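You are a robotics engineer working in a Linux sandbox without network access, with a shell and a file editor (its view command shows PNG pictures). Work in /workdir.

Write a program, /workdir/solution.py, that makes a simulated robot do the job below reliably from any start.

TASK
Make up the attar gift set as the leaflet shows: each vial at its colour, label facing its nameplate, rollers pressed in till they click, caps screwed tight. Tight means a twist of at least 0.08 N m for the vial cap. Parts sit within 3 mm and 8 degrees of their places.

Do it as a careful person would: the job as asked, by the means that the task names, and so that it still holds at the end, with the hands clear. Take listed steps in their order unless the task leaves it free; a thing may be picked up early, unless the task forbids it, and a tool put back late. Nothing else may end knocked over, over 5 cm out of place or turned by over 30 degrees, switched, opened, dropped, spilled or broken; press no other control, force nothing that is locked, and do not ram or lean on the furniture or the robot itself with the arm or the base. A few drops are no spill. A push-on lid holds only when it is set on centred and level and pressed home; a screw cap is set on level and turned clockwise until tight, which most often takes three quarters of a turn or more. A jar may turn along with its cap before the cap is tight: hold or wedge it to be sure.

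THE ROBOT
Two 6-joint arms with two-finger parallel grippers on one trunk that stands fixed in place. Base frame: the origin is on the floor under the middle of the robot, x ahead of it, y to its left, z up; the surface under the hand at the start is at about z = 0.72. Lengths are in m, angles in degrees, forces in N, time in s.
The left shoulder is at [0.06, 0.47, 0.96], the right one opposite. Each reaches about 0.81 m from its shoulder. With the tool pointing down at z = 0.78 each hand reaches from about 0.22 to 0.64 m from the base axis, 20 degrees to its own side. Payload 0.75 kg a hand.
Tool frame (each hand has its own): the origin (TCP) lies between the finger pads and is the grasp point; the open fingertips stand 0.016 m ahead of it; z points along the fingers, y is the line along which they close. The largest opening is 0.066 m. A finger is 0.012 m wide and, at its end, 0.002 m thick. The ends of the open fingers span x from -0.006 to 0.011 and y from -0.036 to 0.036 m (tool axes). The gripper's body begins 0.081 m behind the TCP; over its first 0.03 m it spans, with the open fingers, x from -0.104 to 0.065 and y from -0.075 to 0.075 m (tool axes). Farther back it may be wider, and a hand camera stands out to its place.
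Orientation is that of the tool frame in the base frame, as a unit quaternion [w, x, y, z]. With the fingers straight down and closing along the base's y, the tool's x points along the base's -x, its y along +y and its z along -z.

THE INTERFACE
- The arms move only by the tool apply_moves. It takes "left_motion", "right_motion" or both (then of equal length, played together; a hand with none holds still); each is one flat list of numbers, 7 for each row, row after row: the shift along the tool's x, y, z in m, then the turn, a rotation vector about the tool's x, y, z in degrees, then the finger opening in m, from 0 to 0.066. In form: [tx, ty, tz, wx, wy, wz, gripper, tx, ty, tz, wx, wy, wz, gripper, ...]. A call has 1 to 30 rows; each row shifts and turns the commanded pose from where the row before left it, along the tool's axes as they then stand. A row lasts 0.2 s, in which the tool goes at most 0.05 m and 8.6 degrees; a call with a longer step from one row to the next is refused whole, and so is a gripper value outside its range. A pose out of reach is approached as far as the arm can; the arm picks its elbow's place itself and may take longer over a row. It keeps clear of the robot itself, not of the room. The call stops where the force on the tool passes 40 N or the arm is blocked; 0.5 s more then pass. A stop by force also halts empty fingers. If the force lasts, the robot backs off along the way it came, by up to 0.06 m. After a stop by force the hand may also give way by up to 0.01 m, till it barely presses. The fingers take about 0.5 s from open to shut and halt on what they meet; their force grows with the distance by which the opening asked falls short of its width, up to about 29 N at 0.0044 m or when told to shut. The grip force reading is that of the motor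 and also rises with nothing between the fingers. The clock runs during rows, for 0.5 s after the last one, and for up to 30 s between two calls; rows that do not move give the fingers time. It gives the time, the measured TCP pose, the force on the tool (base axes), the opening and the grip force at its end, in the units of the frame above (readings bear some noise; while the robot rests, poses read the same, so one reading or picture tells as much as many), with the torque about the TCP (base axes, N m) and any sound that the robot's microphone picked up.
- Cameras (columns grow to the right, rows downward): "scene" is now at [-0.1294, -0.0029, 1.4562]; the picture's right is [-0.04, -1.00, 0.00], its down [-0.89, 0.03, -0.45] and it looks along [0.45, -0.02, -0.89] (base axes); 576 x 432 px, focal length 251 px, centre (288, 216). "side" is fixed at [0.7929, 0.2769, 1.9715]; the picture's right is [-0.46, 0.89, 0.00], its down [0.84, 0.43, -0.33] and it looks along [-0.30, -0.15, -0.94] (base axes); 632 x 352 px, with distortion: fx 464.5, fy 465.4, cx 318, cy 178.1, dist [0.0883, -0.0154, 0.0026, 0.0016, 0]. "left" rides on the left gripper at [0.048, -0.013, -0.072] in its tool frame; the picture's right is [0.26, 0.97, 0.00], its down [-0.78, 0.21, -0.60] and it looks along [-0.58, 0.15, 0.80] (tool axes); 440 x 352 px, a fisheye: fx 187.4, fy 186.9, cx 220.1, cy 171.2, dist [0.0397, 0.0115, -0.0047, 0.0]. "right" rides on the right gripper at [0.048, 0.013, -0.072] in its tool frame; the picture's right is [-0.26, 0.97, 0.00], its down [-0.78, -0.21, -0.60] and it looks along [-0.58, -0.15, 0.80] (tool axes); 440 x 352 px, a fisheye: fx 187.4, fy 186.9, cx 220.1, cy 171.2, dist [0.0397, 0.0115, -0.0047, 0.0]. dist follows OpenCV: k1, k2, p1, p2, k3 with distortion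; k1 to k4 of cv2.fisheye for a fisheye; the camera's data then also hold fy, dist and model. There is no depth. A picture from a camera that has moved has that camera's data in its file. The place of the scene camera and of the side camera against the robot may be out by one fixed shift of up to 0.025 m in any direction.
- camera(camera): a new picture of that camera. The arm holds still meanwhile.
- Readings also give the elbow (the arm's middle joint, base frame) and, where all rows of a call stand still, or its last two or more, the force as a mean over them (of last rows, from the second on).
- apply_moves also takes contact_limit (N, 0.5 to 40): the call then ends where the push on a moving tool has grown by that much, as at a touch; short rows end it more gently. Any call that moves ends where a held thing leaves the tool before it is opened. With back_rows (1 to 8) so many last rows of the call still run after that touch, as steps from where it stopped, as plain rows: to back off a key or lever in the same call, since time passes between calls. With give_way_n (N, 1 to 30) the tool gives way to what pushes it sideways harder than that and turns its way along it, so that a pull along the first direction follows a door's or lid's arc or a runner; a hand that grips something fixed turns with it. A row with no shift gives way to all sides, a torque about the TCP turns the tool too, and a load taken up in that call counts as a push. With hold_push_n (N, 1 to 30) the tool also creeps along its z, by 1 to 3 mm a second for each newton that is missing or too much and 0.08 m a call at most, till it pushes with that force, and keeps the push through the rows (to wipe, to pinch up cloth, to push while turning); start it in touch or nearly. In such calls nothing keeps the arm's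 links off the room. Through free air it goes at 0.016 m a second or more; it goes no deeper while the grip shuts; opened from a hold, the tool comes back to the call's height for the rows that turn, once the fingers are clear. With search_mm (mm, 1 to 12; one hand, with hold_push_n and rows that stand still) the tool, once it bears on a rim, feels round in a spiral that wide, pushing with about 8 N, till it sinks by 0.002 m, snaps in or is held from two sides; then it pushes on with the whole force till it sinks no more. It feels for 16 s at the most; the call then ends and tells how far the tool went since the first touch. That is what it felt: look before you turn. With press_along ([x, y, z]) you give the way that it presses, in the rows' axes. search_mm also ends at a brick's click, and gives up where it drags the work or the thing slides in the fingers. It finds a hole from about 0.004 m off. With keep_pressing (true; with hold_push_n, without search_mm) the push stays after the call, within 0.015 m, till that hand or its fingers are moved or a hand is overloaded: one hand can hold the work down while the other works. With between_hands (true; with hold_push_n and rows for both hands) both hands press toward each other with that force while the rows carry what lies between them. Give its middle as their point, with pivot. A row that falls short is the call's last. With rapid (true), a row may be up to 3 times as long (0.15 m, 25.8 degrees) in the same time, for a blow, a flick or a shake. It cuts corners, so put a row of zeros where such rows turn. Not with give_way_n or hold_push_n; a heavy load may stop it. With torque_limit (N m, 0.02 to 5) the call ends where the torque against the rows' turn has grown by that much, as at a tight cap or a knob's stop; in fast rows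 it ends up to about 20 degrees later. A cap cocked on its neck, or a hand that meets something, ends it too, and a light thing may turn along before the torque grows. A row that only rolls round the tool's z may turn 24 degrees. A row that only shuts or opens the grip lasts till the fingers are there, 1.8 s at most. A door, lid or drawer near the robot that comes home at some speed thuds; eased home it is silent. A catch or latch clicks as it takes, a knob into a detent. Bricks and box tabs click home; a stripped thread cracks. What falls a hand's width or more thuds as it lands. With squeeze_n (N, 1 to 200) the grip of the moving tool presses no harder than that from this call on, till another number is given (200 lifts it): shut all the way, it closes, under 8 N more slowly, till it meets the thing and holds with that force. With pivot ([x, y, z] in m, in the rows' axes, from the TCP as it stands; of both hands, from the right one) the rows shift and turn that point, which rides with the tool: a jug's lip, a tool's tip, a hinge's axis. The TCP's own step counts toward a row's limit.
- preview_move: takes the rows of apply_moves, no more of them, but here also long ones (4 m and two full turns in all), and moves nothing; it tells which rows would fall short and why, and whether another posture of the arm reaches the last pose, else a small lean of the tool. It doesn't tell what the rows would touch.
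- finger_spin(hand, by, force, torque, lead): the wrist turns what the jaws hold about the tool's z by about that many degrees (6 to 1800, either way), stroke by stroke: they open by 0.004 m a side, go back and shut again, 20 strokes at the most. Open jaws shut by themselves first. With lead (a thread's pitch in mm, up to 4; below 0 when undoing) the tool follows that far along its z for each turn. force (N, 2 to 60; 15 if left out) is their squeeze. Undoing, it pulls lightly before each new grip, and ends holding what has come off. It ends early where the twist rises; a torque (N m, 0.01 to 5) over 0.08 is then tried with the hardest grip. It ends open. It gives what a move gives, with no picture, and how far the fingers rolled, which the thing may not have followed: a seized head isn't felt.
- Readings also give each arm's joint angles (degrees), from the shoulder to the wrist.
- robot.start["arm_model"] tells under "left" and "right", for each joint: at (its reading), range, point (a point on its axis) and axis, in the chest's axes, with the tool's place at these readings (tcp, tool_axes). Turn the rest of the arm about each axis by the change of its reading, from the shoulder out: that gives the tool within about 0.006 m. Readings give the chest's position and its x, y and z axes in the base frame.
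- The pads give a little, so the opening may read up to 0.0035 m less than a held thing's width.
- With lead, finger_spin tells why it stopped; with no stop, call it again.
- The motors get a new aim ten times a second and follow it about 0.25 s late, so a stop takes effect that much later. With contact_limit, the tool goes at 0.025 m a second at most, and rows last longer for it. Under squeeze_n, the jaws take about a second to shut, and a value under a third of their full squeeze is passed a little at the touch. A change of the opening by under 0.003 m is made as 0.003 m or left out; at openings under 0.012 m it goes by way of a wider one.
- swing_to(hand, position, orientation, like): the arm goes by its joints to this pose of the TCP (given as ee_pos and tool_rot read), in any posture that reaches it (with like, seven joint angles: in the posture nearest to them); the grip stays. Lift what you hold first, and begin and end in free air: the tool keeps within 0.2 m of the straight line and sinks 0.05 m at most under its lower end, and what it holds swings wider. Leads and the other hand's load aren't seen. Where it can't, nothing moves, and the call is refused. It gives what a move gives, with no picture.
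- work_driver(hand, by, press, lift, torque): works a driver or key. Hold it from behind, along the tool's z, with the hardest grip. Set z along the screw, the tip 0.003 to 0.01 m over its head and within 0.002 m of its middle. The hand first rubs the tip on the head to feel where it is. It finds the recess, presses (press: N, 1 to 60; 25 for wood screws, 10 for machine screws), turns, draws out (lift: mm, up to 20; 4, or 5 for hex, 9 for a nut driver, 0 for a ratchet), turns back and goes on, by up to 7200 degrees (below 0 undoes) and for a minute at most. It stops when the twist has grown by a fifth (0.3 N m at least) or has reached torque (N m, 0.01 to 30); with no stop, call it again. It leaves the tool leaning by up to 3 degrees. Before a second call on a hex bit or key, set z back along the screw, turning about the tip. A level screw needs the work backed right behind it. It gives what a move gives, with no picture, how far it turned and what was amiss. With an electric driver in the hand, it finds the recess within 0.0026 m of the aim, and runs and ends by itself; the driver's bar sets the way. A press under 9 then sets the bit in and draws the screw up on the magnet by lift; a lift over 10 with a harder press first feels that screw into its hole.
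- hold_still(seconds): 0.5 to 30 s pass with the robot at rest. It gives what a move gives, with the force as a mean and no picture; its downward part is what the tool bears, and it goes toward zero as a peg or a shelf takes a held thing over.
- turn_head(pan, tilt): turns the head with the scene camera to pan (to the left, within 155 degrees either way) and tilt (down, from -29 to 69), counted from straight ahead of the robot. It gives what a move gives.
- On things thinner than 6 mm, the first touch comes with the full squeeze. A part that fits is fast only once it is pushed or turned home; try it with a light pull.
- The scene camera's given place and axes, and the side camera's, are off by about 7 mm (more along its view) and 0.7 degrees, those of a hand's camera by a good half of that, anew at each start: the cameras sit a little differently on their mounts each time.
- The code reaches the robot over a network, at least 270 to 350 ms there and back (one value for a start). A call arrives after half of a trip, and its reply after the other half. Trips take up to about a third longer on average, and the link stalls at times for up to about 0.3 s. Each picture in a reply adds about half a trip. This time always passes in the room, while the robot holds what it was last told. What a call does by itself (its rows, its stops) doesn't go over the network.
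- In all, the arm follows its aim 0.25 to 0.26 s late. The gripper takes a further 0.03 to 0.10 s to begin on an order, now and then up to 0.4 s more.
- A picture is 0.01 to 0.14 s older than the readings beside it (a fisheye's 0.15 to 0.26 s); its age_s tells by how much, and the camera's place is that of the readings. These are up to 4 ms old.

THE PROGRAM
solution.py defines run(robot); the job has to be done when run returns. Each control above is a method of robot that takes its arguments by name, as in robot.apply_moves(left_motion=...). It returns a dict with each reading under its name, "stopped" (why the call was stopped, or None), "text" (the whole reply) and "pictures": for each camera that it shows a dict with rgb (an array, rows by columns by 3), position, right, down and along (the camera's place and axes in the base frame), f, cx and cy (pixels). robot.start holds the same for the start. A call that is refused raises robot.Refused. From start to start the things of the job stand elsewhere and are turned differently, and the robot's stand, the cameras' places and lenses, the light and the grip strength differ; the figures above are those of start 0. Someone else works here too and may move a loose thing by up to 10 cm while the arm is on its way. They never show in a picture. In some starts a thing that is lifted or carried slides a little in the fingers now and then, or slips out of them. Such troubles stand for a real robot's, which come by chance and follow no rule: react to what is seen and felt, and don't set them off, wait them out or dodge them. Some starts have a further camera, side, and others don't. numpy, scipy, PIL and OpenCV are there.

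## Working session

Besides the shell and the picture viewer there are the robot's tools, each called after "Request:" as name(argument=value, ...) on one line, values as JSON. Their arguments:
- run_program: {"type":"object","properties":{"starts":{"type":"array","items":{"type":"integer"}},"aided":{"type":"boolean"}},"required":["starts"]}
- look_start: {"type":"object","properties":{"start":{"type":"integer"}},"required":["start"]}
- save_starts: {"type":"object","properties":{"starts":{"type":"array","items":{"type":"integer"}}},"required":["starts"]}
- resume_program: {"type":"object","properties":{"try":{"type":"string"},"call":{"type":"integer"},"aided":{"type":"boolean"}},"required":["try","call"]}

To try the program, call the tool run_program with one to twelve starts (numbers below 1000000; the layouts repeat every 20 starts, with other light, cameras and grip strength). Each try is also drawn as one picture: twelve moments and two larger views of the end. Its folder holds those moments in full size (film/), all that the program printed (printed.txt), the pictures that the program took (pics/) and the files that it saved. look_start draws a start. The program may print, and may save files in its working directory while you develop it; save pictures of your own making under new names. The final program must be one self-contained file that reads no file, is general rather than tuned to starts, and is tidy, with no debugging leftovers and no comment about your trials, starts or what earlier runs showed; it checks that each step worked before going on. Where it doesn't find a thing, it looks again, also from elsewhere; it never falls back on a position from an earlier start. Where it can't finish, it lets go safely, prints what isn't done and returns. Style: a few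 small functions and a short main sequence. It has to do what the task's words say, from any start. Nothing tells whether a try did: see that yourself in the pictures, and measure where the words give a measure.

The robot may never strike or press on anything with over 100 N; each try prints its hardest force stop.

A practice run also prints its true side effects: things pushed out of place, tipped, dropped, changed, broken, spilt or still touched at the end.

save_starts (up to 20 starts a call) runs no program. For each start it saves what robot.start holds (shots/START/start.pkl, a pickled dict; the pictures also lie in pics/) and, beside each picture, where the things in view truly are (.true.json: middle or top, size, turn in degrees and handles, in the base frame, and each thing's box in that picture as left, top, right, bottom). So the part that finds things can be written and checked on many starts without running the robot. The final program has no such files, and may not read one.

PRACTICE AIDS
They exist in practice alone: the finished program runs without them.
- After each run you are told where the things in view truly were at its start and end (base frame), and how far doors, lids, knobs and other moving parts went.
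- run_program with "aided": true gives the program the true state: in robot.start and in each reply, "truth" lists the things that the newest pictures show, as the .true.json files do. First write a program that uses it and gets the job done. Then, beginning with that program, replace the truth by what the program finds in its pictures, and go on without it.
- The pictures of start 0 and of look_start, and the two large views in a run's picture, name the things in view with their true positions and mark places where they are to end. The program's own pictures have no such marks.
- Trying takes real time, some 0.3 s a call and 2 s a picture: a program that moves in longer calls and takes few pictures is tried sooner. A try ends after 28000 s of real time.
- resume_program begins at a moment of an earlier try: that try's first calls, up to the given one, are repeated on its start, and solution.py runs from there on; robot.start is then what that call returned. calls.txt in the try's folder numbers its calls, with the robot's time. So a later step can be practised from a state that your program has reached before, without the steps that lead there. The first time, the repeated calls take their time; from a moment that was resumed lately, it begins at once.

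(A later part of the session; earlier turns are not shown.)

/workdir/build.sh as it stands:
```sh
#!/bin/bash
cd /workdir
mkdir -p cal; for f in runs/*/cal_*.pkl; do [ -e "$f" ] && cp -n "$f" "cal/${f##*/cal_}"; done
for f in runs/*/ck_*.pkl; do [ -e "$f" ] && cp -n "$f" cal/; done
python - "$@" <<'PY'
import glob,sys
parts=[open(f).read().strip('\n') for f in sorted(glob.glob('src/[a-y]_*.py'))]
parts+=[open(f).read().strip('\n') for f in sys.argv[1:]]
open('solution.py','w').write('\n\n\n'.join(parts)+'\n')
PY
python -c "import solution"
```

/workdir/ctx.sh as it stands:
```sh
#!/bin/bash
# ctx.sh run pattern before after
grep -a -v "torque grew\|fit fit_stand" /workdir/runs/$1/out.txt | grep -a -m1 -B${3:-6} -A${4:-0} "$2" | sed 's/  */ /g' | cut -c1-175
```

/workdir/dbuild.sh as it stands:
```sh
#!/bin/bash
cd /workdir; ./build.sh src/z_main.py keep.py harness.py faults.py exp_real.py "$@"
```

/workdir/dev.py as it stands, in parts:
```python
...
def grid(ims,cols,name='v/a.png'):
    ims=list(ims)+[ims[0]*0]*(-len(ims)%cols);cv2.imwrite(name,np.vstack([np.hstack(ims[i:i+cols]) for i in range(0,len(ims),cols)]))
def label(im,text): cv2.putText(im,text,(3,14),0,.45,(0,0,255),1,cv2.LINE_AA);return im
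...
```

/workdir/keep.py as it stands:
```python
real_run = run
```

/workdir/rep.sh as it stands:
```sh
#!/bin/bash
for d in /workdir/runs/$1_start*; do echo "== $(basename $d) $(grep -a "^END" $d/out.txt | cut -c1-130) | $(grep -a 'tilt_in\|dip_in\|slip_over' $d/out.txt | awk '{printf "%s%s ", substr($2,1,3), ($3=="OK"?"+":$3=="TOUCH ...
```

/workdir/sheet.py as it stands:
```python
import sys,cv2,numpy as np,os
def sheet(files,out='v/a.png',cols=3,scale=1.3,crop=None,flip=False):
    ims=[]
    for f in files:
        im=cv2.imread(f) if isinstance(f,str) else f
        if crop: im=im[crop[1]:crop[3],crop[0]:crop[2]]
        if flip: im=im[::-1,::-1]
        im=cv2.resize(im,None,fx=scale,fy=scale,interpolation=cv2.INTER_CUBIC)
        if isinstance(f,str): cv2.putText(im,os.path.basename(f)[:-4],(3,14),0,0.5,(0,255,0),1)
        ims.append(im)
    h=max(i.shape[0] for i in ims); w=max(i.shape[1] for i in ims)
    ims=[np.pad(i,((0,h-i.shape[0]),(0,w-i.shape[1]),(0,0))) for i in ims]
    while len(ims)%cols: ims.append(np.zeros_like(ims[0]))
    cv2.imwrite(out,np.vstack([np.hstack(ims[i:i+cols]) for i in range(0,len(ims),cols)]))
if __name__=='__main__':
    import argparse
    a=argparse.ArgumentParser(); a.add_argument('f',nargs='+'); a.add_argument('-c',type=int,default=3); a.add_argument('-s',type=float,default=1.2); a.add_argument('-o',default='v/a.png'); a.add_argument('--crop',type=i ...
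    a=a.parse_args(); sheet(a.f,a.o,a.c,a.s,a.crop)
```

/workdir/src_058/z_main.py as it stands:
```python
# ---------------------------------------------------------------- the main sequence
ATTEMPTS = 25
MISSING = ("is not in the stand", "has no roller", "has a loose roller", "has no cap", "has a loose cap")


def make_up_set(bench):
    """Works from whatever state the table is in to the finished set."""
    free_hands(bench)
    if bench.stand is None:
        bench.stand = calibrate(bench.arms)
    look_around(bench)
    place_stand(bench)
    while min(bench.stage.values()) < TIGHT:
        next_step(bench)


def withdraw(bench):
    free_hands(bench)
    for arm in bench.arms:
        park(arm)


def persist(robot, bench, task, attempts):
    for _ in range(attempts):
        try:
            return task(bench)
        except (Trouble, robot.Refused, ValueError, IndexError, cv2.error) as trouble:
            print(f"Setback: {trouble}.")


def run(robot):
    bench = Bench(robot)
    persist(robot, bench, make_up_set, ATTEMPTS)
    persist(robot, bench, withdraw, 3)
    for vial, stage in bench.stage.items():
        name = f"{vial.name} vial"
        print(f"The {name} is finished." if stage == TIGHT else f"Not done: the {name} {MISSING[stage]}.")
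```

Request:
save_starts(starts=[1020,1021,1022,1023,1024,1025,1026,1027,1028,1029,1030,1031,1032,1033,1034,1035,1036,1037,1038,1039])

```text
shots/1020: start.pkl, pics/000_scene.true.json, pics/000_right.true.json, pics/000_left.true.json, pics/000_side.true.json
shots/1021: start.pkl, pics/000_scene.true.json, pics/000_right.true.json, pics/000_left.true.json, pics/000_side.true.json
shots/1022: start.pkl, pics/000_scene.true.json, pics/000_right.true.json, pics/000_left.true.json, pics/000_side.true.json
shots/1023: start.pkl, pics/000_scene.true.json, pics/000_right.true.json, pics/000_left.true.json, pics/000_side.true.json
shots/1024: start.pkl, pics/000_scene.true.json, pics/000_right.true.json, pics/000_left.true.json, pics/000_side.true.json
shots/1025: start.pkl, pics/000_scene.true.json, pics/000_right.true.json, pics/000_left.true.json, pics/000_side.true.json
shots/1026: start.pkl, pics/000_scene.true.json, pics/000_right.true.json, pics/000_left.true.json, pics/000_side.true.json
shots/1027: start.pkl, pics/000_scene.true.json, pics/000_right.true.json, pics/000_left.true.json, pics/000_side.true.json
shots/1028: start.pkl, pics/000_scene.true.json, pics/000_right.true.json, pics/000_left.true.json, pics/000_side.true.json
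shots/1029: start.pkl, pics/000_scene.true.json, pics/000_right.true.json, pics/000_left.true.json, pics/000_side.true.json
shots/1030: start.pkl, pics/000_scene.true.json, pics/000_right.true.json, pics/000_left.true.json, pics/000_side.true.json
shots/1031: start.pkl, pics/000_scene.true.json, pics/000_right.true.json, pics/000_left.true.json, pics/000_side.true.json
shots/1032: start.pkl, pics/000_scene.true.json, pics/000_right.true.json, pics/000_left.true.json, pics/000_side.true.json
shots/1033: start.pkl, pics/000_scene.true.json, pics/000_right.true.json, pics/000_left.true.json, pics/000_side.true.json
shots/1034: start.pkl, pics/000_scene.true.json, pics/000_right.true.json, pics/000_left.true.json, pics/000_side.true.json
shots/1035: start.pkl, pics/000_scene.true.json, pics/000_right.true.json, pics/000_left.true.json, pics/000_side.true.json
shots/1036: start.pkl, pics/000_scene.true.json, pics/000_right.true.json, pics/000_left.true.json, pics/000_side.true.json
shots/1037: start.pkl, pics/000_scene.true.json, pics/000_right.true.json, pics/000_left.true.json, pics/000_side.true.json
shots/1038: start.pkl, pics/000_scene.true.json, pics/000_right.true.json, pics/000_left.true.json, pics/000_side.true.json
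shots/1039: start.pkl, pics/000_scene.true.json, pics/000_right.true.json, pics/000_left.true.json, pics/000_side.true.json
```

Request:
save_starts(starts=[1040,1041,1042,1043,1044,1045,1046,1047,1048,1049,1050,1051,1052,1053,1054,1055,1056,1057,1058,1059])

```text
shots/1040: start.pkl, pics/000_scene.true.json, pics/000_right.true.json, pics/000_left.true.json, pics/000_side.true.json
shots/1041: start.pkl, pics/000_scene.true.json, pics/000_right.true.json, pics/000_left.true.json, pics/000_side.true.json
shots/1042: start.pkl, pics/000_scene.true.json, pics/000_right.true.json, pics/000_left.true.json, pics/000_side.true.json
shots/1043: start.pkl, pics/000_scene.true.json, pics/000_right.true.json, pics/000_left.true.json, pics/000_side.true.json
shots/1044: start.pkl, pics/000_scene.true.json, pics/000_right.true.json, pics/000_left.true.json, pics/000_side.true.json
shots/1045: start.pkl, pics/000_scene.true.json, pics/000_right.true.json, pics/000_left.true.json, pics/000_side.true.json
shots/1046: start.pkl, pics/000_scene.true.json, pics/000_right.true.json, pics/000_left.true.json, pics/000_side.true.json
shots/1047: start.pkl, pics/000_scene.true.json, pics/000_right.true.json, pics/000_left.true.json, pics/000_side.true.json
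shots/1048: start.pkl, pics/000_scene.true.json, pics/000_right.true.json, pics/000_left.true.json, pics/000_side.true.json
shots/1049: start.pkl, pics/000_scene.true.json, pics/000_right.true.json, pics/000_left.true.json, pics/000_side.true.json
shots/1050: start.pkl, pics/000_scene.true.json, pics/000_right.true.json, pics/000_left.true.json, pics/000_side.true.json
shots/1051: start.pkl, pics/000_scene.true.json, pics/000_right.true.json, pics/000_left.true.json, pics/000_side.true.json
shots/1052: start.pkl, pics/000_scene.true.json, pics/000_right.true.json, pics/000_left.true.json, pics/000_side.true.json
shots/1053: start.pkl, pics/000_scene.true.json, pics/000_right.true.json, pics/000_left.true.json, pics/000_side.true.json
shots/1054: start.pkl, pics/000_scene.true.json, pics/000_right.true.json, pics/000_left.true.json, pics/000_side.true.json
shots/1055: start.pkl, pics/000_scene.true.json, pics/000_right.true.json, pics/000_left.true.json, pics/000_side.true.json
shots/1056: start.pkl, pics/000_scene.true.json, pics/000_right.true.json, pics/000_left.true.json, pics/000_side.true.json
shots/1057: start.pkl, pics/000_scene.true.json, pics/000_right.true.json, pics/000_left.true.json, pics/000_side.true.json
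shots/1058: start.pkl, pics/000_scene.true.json, pics/000_right.true.json, pics/000_left.true.json, pics/000_side.true.json
shots/1059: start.pkl, pics/000_scene.true.json, pics/000_right.true.json, pics/000_left.true.json, pics/000_side.true.json
```

Request:
save_starts(starts=[1060,1061,1062,1063,1064,1065,1066,1067,1068,1069,1070,1071,1072,1073,1074,1075,1076,1077,1078,1079])

```text
shots/1060: start.pkl, pics/000_scene.true.json, pics/000_right.true.json, pics/000_left.true.json, pics/000_side.true.json
shots/1061: start.pkl, pics/000_scene.true.json, pics/000_right.true.json, pics/000_left.true.json, pics/000_side.true.json
shots/1062: start.pkl, pics/000_scene.true.json, pics/000_right.true.json, pics/000_left.true.json, pics/000_side.true.json
shots/1063: start.pkl, pics/000_scene.true.json, pics/000_right.true.json, pics/000_left.true.json, pics/000_side.true.json
shots/1064: start.pkl, pics/000_scene.true.json, pics/000_right.true.json, pics/000_left.true.json, pics/000_side.true.json
shots/1065: start.pkl, pics/000_scene.true.json, pics/000_right.true.json, pics/000_left.true.json, pics/000_side.true.json
shots/1066: start.pkl, pics/000_scene.true.json, pics/000_right.true.json, pics/000_left.true.json, pics/000_side.true.json
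shots/1067: start.pkl, pics/000_scene.true.json, pics/000_right.true.json, pics/000_left.true.json, pics/000_side.true.json
shots/1068: start.pkl, pics/000_scene.true.json, pics/000_right.true.json, pics/000_left.true.json, pics/000_side.true.json
shots/1069: start.pkl, pics/000_scene.true.json, pics/000_right.true.json, pics/000_left.true.json, pics/000_side.true.json
shots/1070: start.pkl, pics/000_scene.true.json, pics/000_right.true.json, pics/000_left.true.json, pics/000_side.true.json
shots/1071: start.pkl, pics/000_scene.true.json, pics/000_right.true.json, pics/000_left.true.json, pics/000_side.true.json
shots/1072: start.pkl, pics/000_scene.true.json, pics/000_right.true.json, pics/000_left.true.json, pics/000_side.true.json
shots/1073: start.pkl, pics/000_scene.true.json, pics/000_right.true.json, pics/000_left.true.json, pics/000_side.true.json
shots/1074: start.pkl, pics/000_scene.true.json, pics/000_right.true.json, pics/000_left.true.json, pics/000_side.true.json
shots/1075: start.pkl, pics/000_scene.true.json, pics/000_right.true.json, pics/000_left.true.json, pics/000_side.true.json
shots/1076: start.pkl, pics/000_scene.true.json, pics/000_right.true.json, pics/000_left.true.json, pics/000_side.true.json
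shots/1077: start.pkl, pics/000_scene.true.json, pics/000_right.true.json, pics/000_left.true.json, pics/000_side.true.json
shots/1078: start.pkl, pics/000_scene.true.json, pics/000_right.true.json, pics/000_left.true.json, pics/000_side.true.json
shots/1079: start.pkl, pics/000_scene.true.json, pics/000_right.true.json, pics/000_left.true.json, pics/000_side.true.json
```

Request:
save_starts(starts=[1080,1081,1082,1083,1084,1085,1086,1087,1088,1089,1090,1091,1092,1093,1094,1095,1096,1097,1098,1099])

```text
shots/1080: start.pkl, pics/000_scene.true.json, pics/000_right.true.json, pics/000_left.true.json, pics/000_side.true.json
shots/1081: start.pkl, pics/000_scene.true.json, pics/000_right.true.json, pics/000_left.true.json, pics/000_side.true.json
shots/1082: start.pkl, pics/000_scene.true.json, pics/000_right.true.json, pics/000_left.true.json, pics/000_side.true.json
shots/1083: start.pkl, pics/000_scene.true.json, pics/000_right.true.json, pics/000_left.true.json, pics/000_side.true.json
shots/1084: start.pkl, pics/000_scene.true.json, pics/000_right.true.json, pics/000_left.true.json, pics/000_side.true.json
shots/1085: start.pkl, pics/000_scene.true.json, pics/000_right.true.json, pics/000_left.true.json, pics/000_side.true.json
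shots/1086: start.pkl, pics/000_scene.true.json, pics/000_right.true.json, pics/000_left.true.json, pics/000_side.true.json
shots/1087: start.pkl, pics/000_scene.true.json, pics/000_right.true.json, pics/000_left.true.json, pics/000_side.true.json
shots/1088: start.pkl, pics/000_scene.true.json, pics/000_right.true.json, pics/000_left.true.json, pics/000_side.true.json
shots/1089: start.pkl, pics/000_scene.true.json, pics/000_right.true.json, pics/000_left.true.json, pics/000_side.true.json
shots/1090: start.pkl, pics/000_scene.true.json, pics/000_right.true.json, pics/000_left.true.json, pics/000_side.true.json
shots/1091: start.pkl, pics/000_scene.true.json, pics/000_right.true.json, pics/000_left.true.json, pics/000_side.true.json
shots/1092: start.pkl, pics/000_scene.true.json, pics/000_right.true.json, pics/000_left.true.json, pics/000_side.true.json
shots/1093: start.pkl, pics/000_scene.true.json, pics/000_right.true.json, pics/000_left.true.json, pics/000_side.true.json
shots/1094: start.pkl, pics/000_scene.true.json, pics/000_right.true.json, pics/000_left.true.json, pics/000_side.true.json
shots/1095: start.pkl, pics/000_scene.true.json, pics/000_right.true.json, pics/000_left.true.json, pics/000_side.true.json
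shots/1096: start.pkl, pics/000_scene.true.json, pics/000_right.true.json, pics/000_left.true.json, pics/000_side.true.json
shots/1097: start.pkl, pics/000_scene.true.json, pics/000_right.true.json, pics/000_left.true.json, pics/000_side.true.json
shots/1098: start.pkl, pics/000_scene.true.json, pics/000_right.true.json, pics/000_left.true.json, pics/000_side.true.json
shots/1099: start.pkl, pics/000_scene.true.json, pics/000_right.true.json, pics/000_left.true.json, pics/000_side.true.json
```

```bash
cd /workdir && cat > t89.py <<'E'
from dev import *
rows=[];ims={}
for s in range(1000,1100):
    for h in ('left','right'):
        im=cv2.imread(f'shots/{s}/pics/000_{h}.png'); ims[s,h]=im; g=im.astype(np.float32).mean(2)
        Y,X=np.mgrid[:352,:440]; disc=np.hypot(X-220,Y-171)<180
        top=im[disc&(Y<110)].astype(float); grey=top[(top.min(1)>.7*top.max(1))&(top.min(1)>60)]; c=np.median(grey,0)
        dark=(cv2.GaussianBlur(im,(0,0),1).max(2)<.5*c.mean())&disc&(Y>90)
        n,lab,st,_=cv2.connectedComponentsWithStats(cv2.morphologyEx(dark.astype(np.uint8),cv2.MORPH_OPEN,np.ones((3,3))))
        big=(st[:,4]>2500)[lab]&dark&(lab>0)
        tip=Y[big&(abs(X-220)<90)].min()
        gr=np.hypot(*np.gradient(g)); edge=cv2.morphologyEx(big.astype(np.uint8),cv2.MORPH_GRADIENT,np.ones((3,3)))>0
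        noise=np.median(abs(g-cv2.GaussianBlur(g,(0,0),1.5))[disc&(Y<110)])/c.mean()*100
        rows.append((s,h,big.sum()/1000,tip,c.mean(),c[2]/c[0],c[1]/np.sqrt(c[0]*c[2]),np.percentile(gr[edge],80)/c.mean(),noise))
F=np.array([r[2:] for r in rows]);names='area tip bright warm green sharp noise'.split();pick=[]
for k,n in enumerate(names):
    o=np.argsort(F[:,k]); print(n,'med %.2f'%np.median(F[:,k]),' '.join('%d%s:%.2f'%(rows[i][0],rows[i][1][0],F[i,k]) for i in list(o[:3])+list(o[-3:])))
    pick+=[(n,o[0]),(n,o[-1])]
grid([label(cv2.resize(ims[rows[i][:2]],None,fx=.7,fy=.7),f'{n} {rows[i][0]}{rows[i][1][0]}') for n,i in pick],4)
E
OMP_NUM_THREADS=1 python3 t89.py
```

```text
area med 21.30 1073r:19.62 1033l:19.78 1003l:19.86 1083r:29.46 1066l:29.81 1015r:30.58
tip med 119.00 1015l:91.00 1092l:91.00 1068l:91.00 1024l:131.00 1050r:132.00 1046r:132.00
bright med 172.33 1006l:137.67 1045l:142.67 1070r:143.00 1062l:210.33 1063r:210.67 1023r:212.33
warm med 1.07 1001l:0.93 1009l:0.94 1081r:0.96 1057r:1.18 1002r:1.18 1058r:1.18
green med 1.03 1097l:0.99 1017l:1.00 1019r:1.00 1091l:1.06 1002l:1.06 1022r:1.09
sharp med 0.32 1010l:0.21 1011r:0.23 1052r:0.23 1020r:0.43 1093l:0.43 1085r:0.44
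noise med 0.51 1018l:0.24 1032l:0.24 1099l:0.24 1005l:0.98 1085l:1.02 1064r:1.04
```

View /workdir/v/a.png

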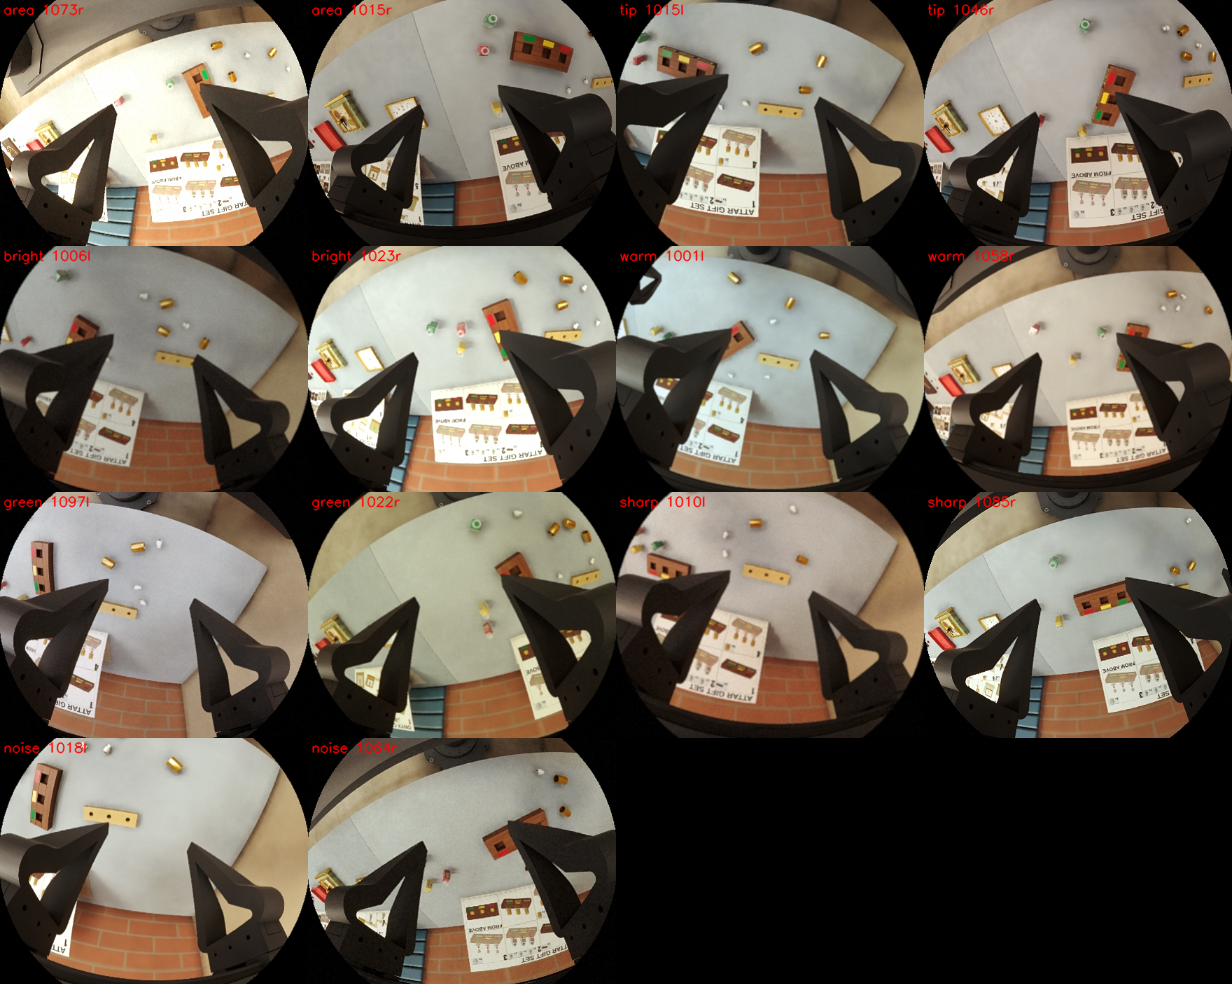

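```bash
cd /workdir && ./dbuild.sh && rm -rf src_061 && cp -r src src_061
```

```text
(no output)
```

Request:
run_program(starts=[130,1073,1015,1006,1062,1001,1022,1010,1085,1066], aided=true)

```text
start 130: the program ran to its end; ended at 1560 s after 771 calls; force stops 0; side effects: none; picture: runs/066_start130/film.png
truly, at the start (base frame, m): attar gift stand middle [0.54, -0.06, 0.732], turned 81.0 degrees; rose attar vial middle [0.412, -0.18, 0.75], turned 143.0 degrees; jasmine attar vial middle [0.475, -0.19, 0.75], turned -48.0 degrees; khus attar vial middle [0.459, -0.086, 0.75], turned -53.0 degrees; roller plug middle [0.299, 0.292, 0.727], turned 50.0 degrees; vial cap middle [0.282, 0.013, 0.731], turned -89.0 degrees; roller plug middle [0.408, 0.138, 0.727], turned -16.0 degrees; vial cap middle [0.363, 0.212, 0.731], turned -74.0 degrees; roller plug middle [0.464, 0.145, 0.727], turned -158.0 degrees; vial cap middle [0.427, 0.362, 0.731], turned -95.0 degrees; leaflet middle [0.767, 0.114, 0.853], turned -94.0 degrees
truly, at the end (base frame, m): attar gift stand middle [0.36, -0.027, 0.732], turned 81.0 degrees; rose attar vial middle [0.351, -0.083, 0.758], turned 80.0 degrees; jasmine attar vial middle [0.36, -0.028, 0.758], turned 80.0 degrees; khus attar vial middle [0.369, 0.028, 0.758], turned 82.0 degrees; vial cap middle [0.36, -0.028, 0.791], turned -132.0 degrees; vial cap middle [0.369, 0.028, 0.791], turned -137.0 degrees; vial cap middle [0.351, -0.083, 0.791], turned -125.0 degrees; new dial middle [0.49, -0.44, 0.727], turned -90.0 degrees; knurled dome nut middle [0.42, -0.69, 0.784], turned -90.0 degrees; minute hand middle [0.439, -0.69, 0.774], turned -90.0 degrees; hour hand middle [0.432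, -0.69, 0.765], turned -90.0 degrees; knurled ring nut middle [0.42, -0.69, 0.757], turned -90.0 degrees; stained dial middle [0.42, -0.69, 0.757], turned -90.0 degrees; onyx clock case middle [0.414, -0.69, 0.752], turned -90.0 degrees
91, 791, 791, 791]
[5, 5, 5] troubles 0

start 1073: the program ran to its end; ended at 4128 s after 2155 calls; force stops 0; side effects: none; picture: runs/066_start1073/film.png
truly, at the start (base frame, m): attar gift stand middle [0.413, -0.001, 0.732], turned -167.0 degrees; rose attar vial middle [0.359, -0.269, 0.75], turned 7.0 degrees; jasmine attar vial middle [0.545, -0.209, 0.75], turned 0.0 degrees; khus attar vial middle [0.35, -0.098, 0.75], turned -162.0 degrees; roller plug middle [0.433, 0.116, 0.727], turned 94.0 degrees; vial cap middle [0.383, 0.106, 0.731], turned -161.0 degrees; roller plug middle [0.321, 0.169, 0.727], turned 69.0 degrees; vial cap middle [0.275, 0.068, 0.731], turned -84.0 degrees; roller plug middle [0.392, 0.365, 0.727], turned 28.0 degrees; vial cap middle [0.325, 0.275, 0.731], turned 131.0 degrees
truly, at the end (base frame, m): attar gift stand middle [0.378, -0.028, 0.732], turned 142.0 degrees; rose attar vial middle [0.422, -0.062, 0.758], turned 140.0 degrees; jasmine attar vial middle [0.378, -0.028, 0.758], turned 142.0 degrees; khus attar vial middle [0.294, -0.049, 0.732], turned 166.0 degrees; vial cap middle [0.378, -0.028, 0.791], turned -119.0 degrees; roller plug middle [0.286, -0.081, 0.732], turned 166.0 degrees; vial cap middle [0.422, -0.062, 0.791], turned -84.0 degrees; vial cap middle [-0.02, -0.173, 0.057], turned -59.0 degrees; new dial middle [0.49, -0.49, 0.727], turned -90.0 degrees; knurled dome nut middle [0.42, -0.74, 0.784], turned -90.0 degrees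; minute hand middle [0.439, -0.74, 0.774], turned -90.0 degrees; hour hand middle [0.432, -0.74, 0.765], turned -90.0 degrees; knurled ring nut middle [0.42, -0.74, 0.757], turned -90.0 degrees; stained dial middle [0.42, -0.74, 0.757], turned -90.0 degrees; onyx clock case middle [0.414, -0.74, 0.752], turned -90.0 degrees
8, 758, 791, 791]
[5, 5, 3] troubles 25

start 1015: the program ran to its end; ended at 2277 s after 1073 calls; force stops 0; side effects: none; picture: runs/066_start1015/film.png
truly, at the start (base frame, m): attar gift stand middle [0.435, -0.016, 0.732], turned -107.0 degrees; rose attar vial middle [0.406, -0.178, 0.75], turned 78.0 degrees; jasmine attar vial middle [0.567, -0.165, 0.75], turned 180.0 degrees; khus attar vial middle [0.343, -0.15, 0.75], turned -39.0 degrees; roller plug middle [0.572, -0.038, 0.727], turned -50.0 degrees; vial cap middle [0.374, 0.176, 0.731], turned -53.0 degrees; roller plug middle [0.537, 0.164, 0.727], turned 57.0 degrees; vial cap middle [0.372, 0.346, 0.731], turned -3.0 degrees; roller plug middle [0.561, 0.089, 0.727], turned 19.0 degrees; vial cap middle [0.465, 0.327, 0.731], turned -81.0 degrees; new dial middle [0.54, -0.44, 0.727], turned -90.0 degrees; leaflet middle [0.743, 0.021, 0.853], turned -87.0 degrees
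truly, at the end (base frame, m): attar gift stand middle [0.36, -0.025, 0.732], turned -93.0 degrees; rose attar vial middle [0.363, 0.03, 0.758], turned -93.0 degrees; jasmine attar vial middle [0.36, -0.025, 0.758], turned -96.0 degrees; khus attar vial middle [0.357, -0.082, 0.758], turned -93.0 degrees; vial cap middle [0.363, 0.03, 0.791], turned -152.0 degrees; vial cap middle [0.357, -0.082, 0.791], turned -153.0 degrees; vial cap middle [0.36, -0.025, 0.791], turned -98.0 degrees; new dial middle [0.541, -0.456, 0.727], turned -94.0 degrees; knurled dome nut middle [0.47, -0.69, 0.784], turned -90.0 degrees; minute hand middle [0.489, -0.69, 0.774], turned -90.0 degrees; hour hand middle [0.482, -0.69, 0.765], turned -90.0 degrees; knurled ring nut middle [0.47, -0.69, 0.757], turned -90.0 degrees; stained dial middle [0.47, -0.69, 0.757], turned -90.0 degrees; onyx clock case middle [0.464, -0.69, 0.752], turned -90.0 degrees
91, 791, 791, 791]
[5, 5, 5] troubles 3

start 1006: the program ran to its end; ended at 1656 s after 785 calls; force stops 0; side effects: none; picture: runs/066_start1006/film.png
truly, at the start (base frame, m): attar gift stand middle [0.504, -0.091, 0.732], turned -27.0 degrees; rose attar vial middle [0.519, -0.312, 0.75], turned -47.0 degrees; jasmine attar vial middle [0.589, -0.197, 0.75], turned 29.0 degrees; khus attar vial middle [0.305, -0.122, 0.75], turned -130.0 degrees; roller plug middle [0.336, 0.087, 0.727], turned -84.0 degrees; vial cap middle [0.341, 0.142, 0.731], turned -57.0 degrees; roller plug middle [0.385, 0.208, 0.727], turned -104.0 degrees; vial cap middle [0.415, 0.153, 0.731], turned 71.0 degrees; roller plug middle [0.544, 0.008, 0.727], turned 31.0 degrees; vial cap middle [0.422, 0.278, 0.731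], turned 176.0 degrees; new dial middle [0.49, -0.49, 0.727], turned -90.0 degrees; leaflet middle [0.749, -0.07, 0.853], turned -99.0 degrees
truly, at the end (base frame, m): attar gift stand middle [0.345, -0.032, 0.732], turned -25.0 degrees; rose attar vial middle [0.294, -0.008, 0.758], turned -23.0 degrees; jasmine attar vial middle [0.345, -0.032, 0.758], turned -28.0 degrees; khus attar vial middle [0.395, -0.055, 0.758], turned -27.0 degrees; vial cap middle [0.294, -0.008, 0.791], turned -84.0 degrees; vial cap middle [0.345, -0.032, 0.791], turned -148.0 degrees; vial cap middle [0.395, -0.055, 0.791], turned -117.0 degrees; new dial middle [0.49, -0.49, 0.727], turned -90.0 degrees; knurled dome nut middle [0.42, -0.74, 0.784], turned -90.0 degrees; minute hand middle [0.439, -0.74, 0.774], turned -90.0 degrees; hour hand middle [0.432, -0.74, 0.765], turned -90.0 degrees; knurled ring nut middle [0.42, -0.74, 0.757], turned -90.0 degrees; stained dial middle [0.42, -0.74, 0.757], turned -90.0 degrees; onyx clock case middle [0.414, -0.74, 0.752], turned -90.0 degrees
91, 791, 791, 791]
[5, 5, 5] troubles 0

start 1062: the program ran to its end; ended at 1923 s after 959 calls; force stops 0; side effects: none; picture: runs/066_start1062/film.png
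truly, at the start (base frame, m): attar gift stand middle [0.515, -0.023, 0.732], turned 20.0 degrees; rose attar vial middle [0.613, -0.146, 0.75], turned -65.0 degrees; jasmine attar vial middle [0.541, -0.142, 0.75], turned -63.0 degrees; khus attar vial middle [0.334, -0.106, 0.75], turned 146.0 degrees; roller plug middle [0.33, -0.003, 0.727], turned 86.0 degrees; vial cap middle [0.38, 0.089, 0.731], turned -49.0 degrees; roller plug middle [0.515, 0.103, 0.727], turned 74.0 degrees; vial cap middle [0.412, 0.213, 0.731], turned -153.0 degrees; roller plug middle [0.494, 0.246, 0.727], turned 146.0 degrees; vial cap middle [0.37, 0.142, 0.731], turned 70.0 degrees
truly, at the end (base frame, m): attar gift stand middle [0.356, -0.035, 0.732], turned 77.0 degrees; rose attar vial middle [0.344, -0.089, 0.758], turned 75.0 degrees; jasmine attar vial middle [0.356, -0.034, 0.758], turned 75.0 degrees; khus attar vial middle [0.369, 0.02, 0.758], turned 79.0 degrees; vial cap middle [0.356, -0.034, 0.791], turned -180.0 degrees; vial cap middle [0.344, -0.089, 0.792], turned -40.0 degrees; vial cap middle [0.369, 0.02, 0.792], turned -141.0 degrees; new dial middle [0.54, -0.49, 0.727], turned -90.0 degrees; knurled dome nut middle [0.47, -0.74, 0.784], turned -90.0 degrees; minute hand middle [0.489, -0.74, 0.774], turned -90.0 degrees; hour hand middle [0.482, -0.74, 0.765], turned -90.0 degrees; knurled ring nut middle [0.47, -0.74, 0.757], turned -90.0 degrees; stained dial middle [0.47, -0.74, 0.757], turned -90.0 degrees; onyx clock case middle [0.464, -0.74, 0.752], turned -90.0 degrees
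91, 791, 792, 792]
[5, 5, 5] troubles 1

start 1001: the program ran to its end; ended at 2009 s after 926 calls; force stops 0; side effects: none; picture: runs/066_start1001/film.png
truly, at the start (base frame, m): attar gift stand middle [0.475, 0.044, 0.732], turned -45.0 degrees; rose attar vial middle [0.51, -0.096, 0.75], turned -142.0 degrees; jasmine attar vial middle [0.462, -0.224, 0.75], turned -19.0 degrees; khus attar vial middle [0.478, -0.174, 0.75], turned 129.0 degrees; roller plug middle [0.6, 0.071, 0.727], turned -115.0 degrees; vial cap middle [0.272, 0.041, 0.731], turned 58.0 degrees; roller plug middle [0.572, 0.205, 0.727], turned -78.0 degrees; vial cap middle [0.306, 0.203, 0.731], turned 168.0 degrees; roller plug middle [0.372, 0.171, 0.727], turned 130.0 degrees; vial cap middle [0.368, 0.337, 0.731], turned 107.0 degrees
truly, at the end (base frame, m): attar gift stand middle [0.361, -0.047, 0.732], turned -93.0 degrees; rose attar vial middle [0.363, 0.009, 0.758], turned -96.0 degrees; jasmine attar vial middle [0.361, -0.047, 0.758], turned -93.0 degrees; khus attar vial middle [0.358, -0.103, 0.758], turned -93.0 degrees; vial cap middle [0.358, -0.103, 0.791], turned 165.0 degrees; vial cap middle [0.363, 0.009, 0.792], turned -137.0 degrees; vial cap middle [0.361, -0.047, 0.791], turned -66.0 degrees; new dial middle [0.49, -0.49, 0.727], turned -90.0 degrees; knurled dome nut middle [0.42, -0.74, 0.784], turned -90.0 degrees; minute hand middle [0.439, -0.74, 0.774], turned -90.0 degrees; hour hand middle [0.432, -0.74, 0.765], turned -90.0 degrees; knurled ring nut middle [0.42, -0.74, 0.757], turned -90.0 degrees; stained dial middle [0.42, -0.74, 0.757], turned -90.0 degrees; onyx clock case middle [0.414, -0.74, 0.752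], turned -90.0 degrees
91, 791, 791, 792]
[5, 5, 5] troubles 1

start 1022: the program ran to its end; ended at 2095 s after 999 calls; force stops 0; side effects: none; picture: runs/066_start1022/film.png
truly, at the start (base frame, m): attar gift stand middle [0.515, -0.023, 0.732], turned 20.0 degrees; rose attar vial middle [0.613, -0.146, 0.75], turned -65.0 degrees; jasmine attar vial middle [0.541, -0.142, 0.75], turned -63.0 degrees; khus attar vial middle [0.334, -0.106, 0.75], turned 146.0 degrees; roller plug middle [0.33, -0.003, 0.727], turned 86.0 degrees; vial cap middle [0.38, 0.089, 0.731], turned -49.0 degrees; roller plug middle [0.515, 0.103, 0.727], turned 74.0 degrees; vial cap middle [0.412, 0.213, 0.731], turned -153.0 degrees; roller plug middle [0.494, 0.246, 0.727], turned 146.0 degrees; vial cap middle [0.37, 0.142, 0.731], turned 70.0 degrees; new dial middle [0.54, -0.49, 0.727], turned -90.0 degrees
truly, at the end (base frame, m): attar gift stand middle [0.354, -0.044, 0.732], turned 93.0 degrees; rose attar vial middle [0.357, -0.1, 0.758], turned 90.0 degrees; jasmine attar vial middle [0.354, -0.043, 0.758], turned 91.0 degrees; khus attar vial middle [0.351, 0.013, 0.758], turned 92.0 degrees; vial cap middle [0.357, -0.1, 0.791], turned -146.0 degrees; vial cap middle [0.354, -0.043, 0.791], turned -133.0 degrees; vial cap middle [0.351, 0.013, 0.791], turned -120.0 degrees; new dial middle [0.54, -0.49, 0.727], turned -90.0 degrees; knurled dome nut middle [0.47, -0.74, 0.784], turned -90.0 degrees; minute hand middle [0.489, -0.74, 0.774], turned -90.0 degrees; hour hand middle [0.482, -0.74, 0.765], turned -90.0 degrees; knurled ring nut middle [0.47, -0.74, 0.757], turned -90.0 degrees; stained dial middle [0.47, -0.74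, 0.757], turned -90.0 degrees; onyx clock case middle [0.464, -0.74, 0.752], turned -90.0 degrees
91, 791, 791, 791]
[5, 5, 5] troubles 1

start 1010: the program ran to its end; ended at 1716 s after 824 calls; force stops 0; side effects: none; picture: runs/066_start1010/film.png
truly, at the start (base frame, m): attar gift stand middle [0.54, -0.059, 0.732], turned 81.0 degrees; rose attar vial middle [0.412, -0.18, 0.75], turned 143.0 degrees; jasmine attar vial middle [0.475, -0.189, 0.75], turned -48.0 degrees; khus attar vial middle [0.459, -0.085, 0.75], turned -53.0 degrees; roller plug middle [0.299, 0.292, 0.727], turned 50.0 degrees; vial cap middle [0.282, 0.013, 0.731], turned -89.0 degrees; roller plug middle [0.408, 0.139, 0.727], turned -16.0 degrees; vial cap middle [0.363, 0.212, 0.731], turned -74.0 degrees; roller plug middle [0.464, 0.145, 0.727], turned -158.0 degrees; vial cap middle [0.427, 0.363, 0.731], turned -95.0 degrees; leaflet middle [0.767, 0.114, 0.853], turned -94.0 degrees
truly, at the end (base frame, m): attar gift stand middle [0.365, -0.028, 0.732], turned 78.0 degrees; rose attar vial middle [0.353, -0.083, 0.758], turned 75.0 degrees; jasmine attar vial middle [0.365, -0.028, 0.758], turned 76.0 degrees; khus attar vial middle [0.377, 0.026, 0.758], turned 76.0 degrees; roller plug middle [0.365, -0.028, 0.791], turned 36.0 degrees; vial cap middle [0.365, -0.028, 0.791], turned -135.0 degrees; roller plug middle [0.377, 0.026, 0.791], turned 33.0 degrees; vial cap middle [0.377, 0.026, 0.791], turned -145.0 degrees; roller plug middle [0.353, -0.083, 0.791], turned 44.0 degrees; vial cap middle [0.353, -0.083, 0.791], turned -113.0 degrees; new dial middle [0.49, -0.44, 0.727], turned -90.0 degrees; knurled dome nut middle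 [0.42, -0.69, 0.784], turned -90.0 degrees; minute hand middle [0.44, -0.69, 0.774], turned -90.0 degrees; hour hand middle [0.432, -0.69, 0.765], turned -90.0 degrees; knurled ring nut middle [0.42, -0.69, 0.757], turned -90.0 degrees; stained dial middle [0.42, -0.69, 0.757], turned -90.0 degrees
91, 791, 791, 791]
[5, 5, 5] troubles 0

start 1085: the program ran to its end; ended at 2124 s after 999 calls; force stops 0; side effects: none; picture: runs/066_start1085/film.png
truly, at the start (base frame, m): attar gift stand middle [0.519, 0.009, 0.732], turned 95.0 degrees; rose attar vial middle [0.502, -0.22, 0.75], turned -153.0 degrees; jasmine attar vial middle [0.563, -0.15, 0.75], turned 93.0 degrees; khus attar vial middle [0.369, -0.1, 0.75], turned -34.0 degrees; roller plug middle [0.307, 0.32, 0.727], turned -55.0 degrees; vial cap middle [0.468, 0.265, 0.731], turned 64.0 degrees; roller plug middle [0.604, 0.164, 0.727], turned -30.0 degrees; vial cap middle [0.458, 0.342, 0.731], turned -31.0 degrees; roller plug middle [0.523, 0.26, 0.727], turned -174.0 degrees; vial cap middle [0.6, 0.399, 0.731], turned 126.0 degrees; leaflet middle [0.788, 0.159, 0.853], turned -84.0 degrees
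truly, at the end (base frame, m): attar gift stand middle [0.341, -0.01, 0.732], turned 86.0 degrees; rose attar vial middle [0.337, -0.066, 0.758], turned 83.0 degrees; jasmine attar vial middle [0.34, -0.01, 0.758], turned 85.0 degrees; khus attar vial middle [0.345, 0.047, 0.758], turned 86.0 degrees; vial cap middle [0.337, -0.066, 0.792], turned -111.0 degrees; vial cap middle [0.34, -0.01, 0.791], turned -139.0 degrees; vial cap middle [0.345, 0.047, 0.791], turned 145.0 degrees; new dial middle [0.54, -0.44, 0.727], turned -90.0 degrees; knurled dome nut middle [0.47, -0.69, 0.784], turned -90.0 degrees; minute hand middle [0.489, -0.69, 0.774], turned -90.0 degrees; hour hand middle [0.482, -0.69, 0.765], turned -90.0 degrees; knurled ring nut middle [0.47, -0.69, 0.757], turned -90.0 degrees; stained dial middle [0.47, -0.69, 0.757], turned -90.0 degrees; onyx clock case middle [0.464, -0.69, 0.752], turned -90.0 degrees
58, 791, 791, 792]
[5, 5, 5] troubles 2

start 1066: the program ran to its end; ended at 2401 s after 1046 calls; force stops 0; side effects: none; picture: runs/066_start1066/film.png
truly, at the start (base frame, m): attar gift stand middle [0.504, -0.091, 0.732], turned -27.0 degrees; rose attar vial middle [0.519, -0.312, 0.75], turned -47.0 degrees; jasmine attar vial middle [0.589, -0.197, 0.75], turned 29.0 degrees; khus attar vial middle [0.305, -0.122, 0.75], turned -130.0 degrees; roller plug middle [0.336, 0.087, 0.727], turned -84.0 degrees; vial cap middle [0.341, 0.142, 0.731], turned -57.0 degrees; roller plug middle [0.385, 0.208, 0.727], turned -104.0 degrees; vial cap middle [0.415, 0.153, 0.731], turned 71.0 degrees; roller plug middle [0.544, 0.008, 0.727], turned 31.0 degrees; vial cap middle [0.422, 0.278, 0.731], turned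 176.0 degrees
truly, at the end (base frame, m): attar gift stand middle [0.347, -0.025, 0.732], turned -25.0 degrees; rose attar vial middle [0.296, -0.001, 0.758], turned -28.0 degrees; jasmine attar vial middle [0.347, -0.025, 0.758], turned -27.0 degrees; khus attar vial middle [0.397, -0.049, 0.758], turned -25.0 degrees; roller plug middle [0.397, -0.049, 0.791], turned 105.0 degrees; vial cap middle [0.296, -0.001, 0.791], turned -172.0 degrees; roller plug middle [0.347, -0.025, 0.791], turned 59.0 degrees; vial cap middle [0.397, -0.049, 0.792], turned -127.0 degrees; roller plug middle [0.296, -0.001, 0.791], turned -89.0 degrees; vial cap middle [0.347, -0.025, 0.792], turned -111.0 degrees; new dial middle [0.49, -0.49, 0.727], turned -90.0 degrees; knurled dome nut middle [0.42, -0.74, 0.784], turned -90.0 degrees; minute hand middle [0.439, -0.74, 0.774], turned -90.0 degrees; hour hand middle [0.432, -0.74, 0.765], turned -90.0 degrees; knurled ring nut middle [0.42, -0.74, 0.757], turned -90.0 degrees; stained dial middle [0.42, -0.74, 0.757], turned -90.0 degrees
91, 791, 792, 792]
[5, 5, 5] troubles 1
```

```bash
cd /workdir; ./rep.sh 061 | sed 's/| turns.*//' | cut -c1-250 | head -60
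```

```text
== 061_start*  | grep: /workdir/runs/061_start*/out.txt: No such file or directory
grep: /workdir/runs/061_start*/out.txt: No such file or directory
grep: /workdir/runs/061_start*/out.txt: No such file or directory
grep: /workdir/runs/061_start*/out.txt: No such file or directory
```

```bash
cd /workdir; diff -rq src src_061; ls runs | tail -12 | tr '\n' ' '; echo; ./rep.sh 066 | sed 's/| turns.*//' | cut -c1-230 | head -60
```

```text
060_start130 060_start134 066_start1001 066_start1006 066_start1010 066_start1015 066_start1022 066_start1062 066_start1066 066_start1073 066_start1085 066_start130 
== 066_start1001 END [5, 5, 5] troubles 1 yaws [-3, 0, 0] z [758, 758, 758, 791, 791, 791, 791, 791, 792] | ros+ jas+ khu+ rol. rol+ rol. rol- rol- rol+ rol. rol+ cap+ cap+ cap+ cap+ 
TROUBLE n588 no cap stands on the jasmine vial
== 066_start1006 END [5, 5, 5] troubles 0 yaws [2, -3, -2] z [758, 758, 758, 791, 791, 791, 791, 791, 791] | ros+ jas+ khu+ rol. rol+ rol. rol+ rol. rol+ cap+ cap+ cap+ 
== 066_start1010 END [5, 5, 5] troubles 0 yaws [-3, -2, -2] z [758, 758, 758, 791, 791, 791, 791, 791, 791] | ros+ jas+ khu- khu+ rol. rol+ rol. rol+ rol. rol+ cap+ cap+ cap+ 
== 066_start1015 END [5, 5, 5] troubles 3 yaws [0, -3, 0] z [758, 758, 758, 791, 791, 791, 791, 791, 791] | ros+ jas+ khu+ rol. rol+ rol. rol- rol+ rol. rol- rol+ cap+ cap+ cap+ 
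TROUBLE n78 the stand is not where it was seen
SWEEP roller [ 0.57 -0.41  0.73] shift [-45.82  65.58   0.  ] right z [-0.03  0.34 -0.94]
TROUBLE n361 the roller is not where it was seen
SWEEP roller [ 0.58 -0.41  0.73] shift [ -1.55 -79.98   0.  ] right z [-0.17  0.3  -0.94]
TROUBLE n421 the roller is not where it was seen
== 066_start1022 END [5, 5, 5] troubles 1 yaws [-3, -2, -1] z [758, 758, 758, 791, 791, 791, 791, 791, 791] | ros+ jas+ khu+ rol. rol- rol+ rol. rol+ rol. rol- rol- rol+ cap+ cap+ cap+ 
TROUBLE n383 the roller is not where it was seen
== 066_start1062 END [5, 5, 5] troubles 1 yaws [-2, -2, 2] z [758, 758, 758, 791, 791, 791, 791, 792, 792] | ros+ jas+ khu+ rol. rol+ rol. rol+ rol. rol- rol+ cap+ cap+ cap+ 
TROUBLE n624 the cap is not where it was seen
== 066_start1066 END [5, 5, 5] troubles 1 yaws [-3, -2, 0] z [758, 758, 758, 791, 791, 791, 791, 792, 792] | ros+ jas+ khu+ rol. rol+ rol. rol- rol- rol- rol- rol- rol+ rol. rol- rol- rol- rol- rol- rol- rol- rol- rol- rol- rol- r
TROUBLE n545 the roller does not find the khus vial's neck
== 066_start1073 END [5, 5, 3] troubles 25 yaws [-2, 0] z [758, 758, 791, 791] | ros+ jas+ khu+ rol. rol+ rol. rol+ rol. rol- rol+ cap+ cap+ cap+ 
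TROUBLE n763 no cap stands on the khus vial
TROUBLE n829 no loose cap is in sight
TROUBLE n895 no loose cap is in sight
TROUBLE n935 no cap stands on the khus vial
TROUBLE n1001 no loose cap is in sight
TROUBLE n1067 no loose cap is in sight
TROUBLE n1105 no cap stands on the khus vial
TROUBLE n1171 no loose cap is in sight
TROUBLE n1237 no loose cap is in sight
TROUBLE n1280 no cap stands on the khus vial
TROUBLE n1345 no loose cap is in sight
TROUBLE n1411 no loose cap is in sight
TROUBLE n1452 no cap stands on the khus vial
TROUBLE n1517 no loose cap is in sight
TROUBLE n1583 no loose cap is in sight
TROUBLE n1628 no cap stands on the khus vial
TROUBLE n1693 no loose cap is in sight
TROUBLE n1759 no loose cap is in sight
TROUBLE n1801 no cap stands on the khus vial
TROUBLE n1866 no loose cap is in sight
TROUBLE n1932 no loose cap is in sight
TROUBLE n1975 no cap stands on the khus vial
TROUBLE n2040 no loose cap is in sight
TROUBLE n2106 no loose cap is in sight
TROUBLE n2151 no cap stands on the khus vial
== 066_start1085 END [5, 5, 5] troubles 2 yaws [-3, -1, 0] z [758, 758, 758, 791, 791, 792] | ros+ jas+ khu+ rol. rol+ rol. rol+ rol. rol- rol+ cap+ cap+ cap+ 
SWEEP roller [0.52 0.26 0.73] shift [-61.7  -50.92   0.  ] left z [-0. -0. -1.]
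TROUBLE n230 the roller is not where it was seen
SWEEP roller [0.52 0.26 0.73] shift [-63.61 -48.52   0.  ] left z [-0. -0. -1.]
TROUBLE n827 the cap is not where it was seen
== 066_start130 END [5, 5, 5] troubles 0 yaws [-1, -1, 1] z [758, 758, 758, 791, 791, 791, 791] | ros+ jas+ khu+ rol. rol+ rol. rol+ rol. rol+ cap+ cap+ cap+ 
```

```bash
cd /workdir && ./ctx.sh 066_start1073 "TROUBLE n763" 16 0 | cut -c1-130; echo; ./ctx.sh 066_start1001 "TROUBLE n588" 14 0 | cut -c1-130
```

```text
 released cap n719 est [330.26 118.78 733.26] tilt 90 yaw 30 true-est [-4.26 1.22 -2.26] tilt 90 yaw -59.0
 inspected(3, True) cap n725 est [329.67 117.1 732.01] tilt 90 yaw 30 true-est [-3.67 2.9 -1.01] tilt 90 yaw -59.0
PLAN cap left final pitch 45 cost 0.3 [0.32 0.11 0.73] [ 0.33 -0.01 0.78] cam z -0.71 0.71
 again 0.88 [ 0.68 -0.32 0.83]
 held cap n736 est [365.12 32.59 824.38] tilt 0 yaw -137 true-est [-1.12 4.41 -1.38] tilt 1 yaw 59.0
 fit(1.00 41 moved 1.4) stand n736 est [374.3 -39.1 732. ] tilt 0 yaw 148 true-est [-0.3 4.1 0. ] tilt 0 yaw 148.0
 axis n736 roller score 0.79 [-1.1 -0.19]
 n742 edge out -1.8 side 0.3 z 8.1 Fz 1.6
 n743 edge out -0.0 side 2.0 z 5.7 Fz -3.1
 n744 edge out -0.2 side -0.4 z -3.3 Fz 1.4
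 slip_over cap OK
 [745] stopped in row 1 (left hand): the held thing left the tool
 released cap n749 est [325.37 -7.99 799.72] tilt 0 yaw -137 true-est [ 52.63 -20.01 -8.72] tilt 0 yaw -119.0
CHECKPOINT 554 call 750 t 1557.1
 fit(0.99 134 moved 8.6) stand n754 est [378.3 -31.44 732. ] tilt 0 yaw 141 true-est [-0.3 3.44 0. ] tilt 0 yaw 142.0
 axis n754 cap score 0.44 [1.23 4.15]
TROUBLE n763 no cap stands on the khus vial

 inspected(3, True) cap n556 est [365.46 332.72 732.23] tilt 90 yaw -72 true-est [ 2.54 4.28 -1.23] tilt 90 yaw 107.0
PLAN cap left final pitch 45 cost 2.1 [0.36 0.35 0.73] [ 0.35 -0.03 0.78] cam z -0.71 0.71
 again 0.95 [1.3 0.97 0.25]
 held cap n565 est [350.19 31.35 822.18] tilt 0 yaw -92 true-est [ 2.81 2.65 -0.18] tilt 0 yaw 95.0
 fit(0.99 176 moved 0.3) stand n565 est [351.81 -25.45 732. ] tilt 0 yaw -92 true-est [3.19 2.45 0. ] tilt 0 yaw -93.0
 axis n565 roller score 0.88 [ 0.45 -1.31]
 n570 edge out -1.1 side -0.9 z 7.5 Fz 2.9
 n571 edge out -0.7 side -1.5 z 2.3 Fz 1.9
 n572 edge out -0.5 side -0.0 z -1.2 Fz 3.4
 slip_over cap OK
 released cap n577 est [351.84 -25.48 801.76] tilt 0 yaw -92 true-est [ 9.16 25.48 -9.76] tilt 0 yaw -134.0
CHECKPOINT 543 call 578 t 1274.1
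 fit(0.66 166 moved 17.5) stand n582 est [355.97 -42.41 732. ] tilt 0 yaw -93 true-est [ 2.03 -13.59 0. ] tilt 0 yaw -93.0
 axis n582 cap score 0.48 [2.23 3.61]
TROUBLE n588 no cap stands on the jasmine vial
```

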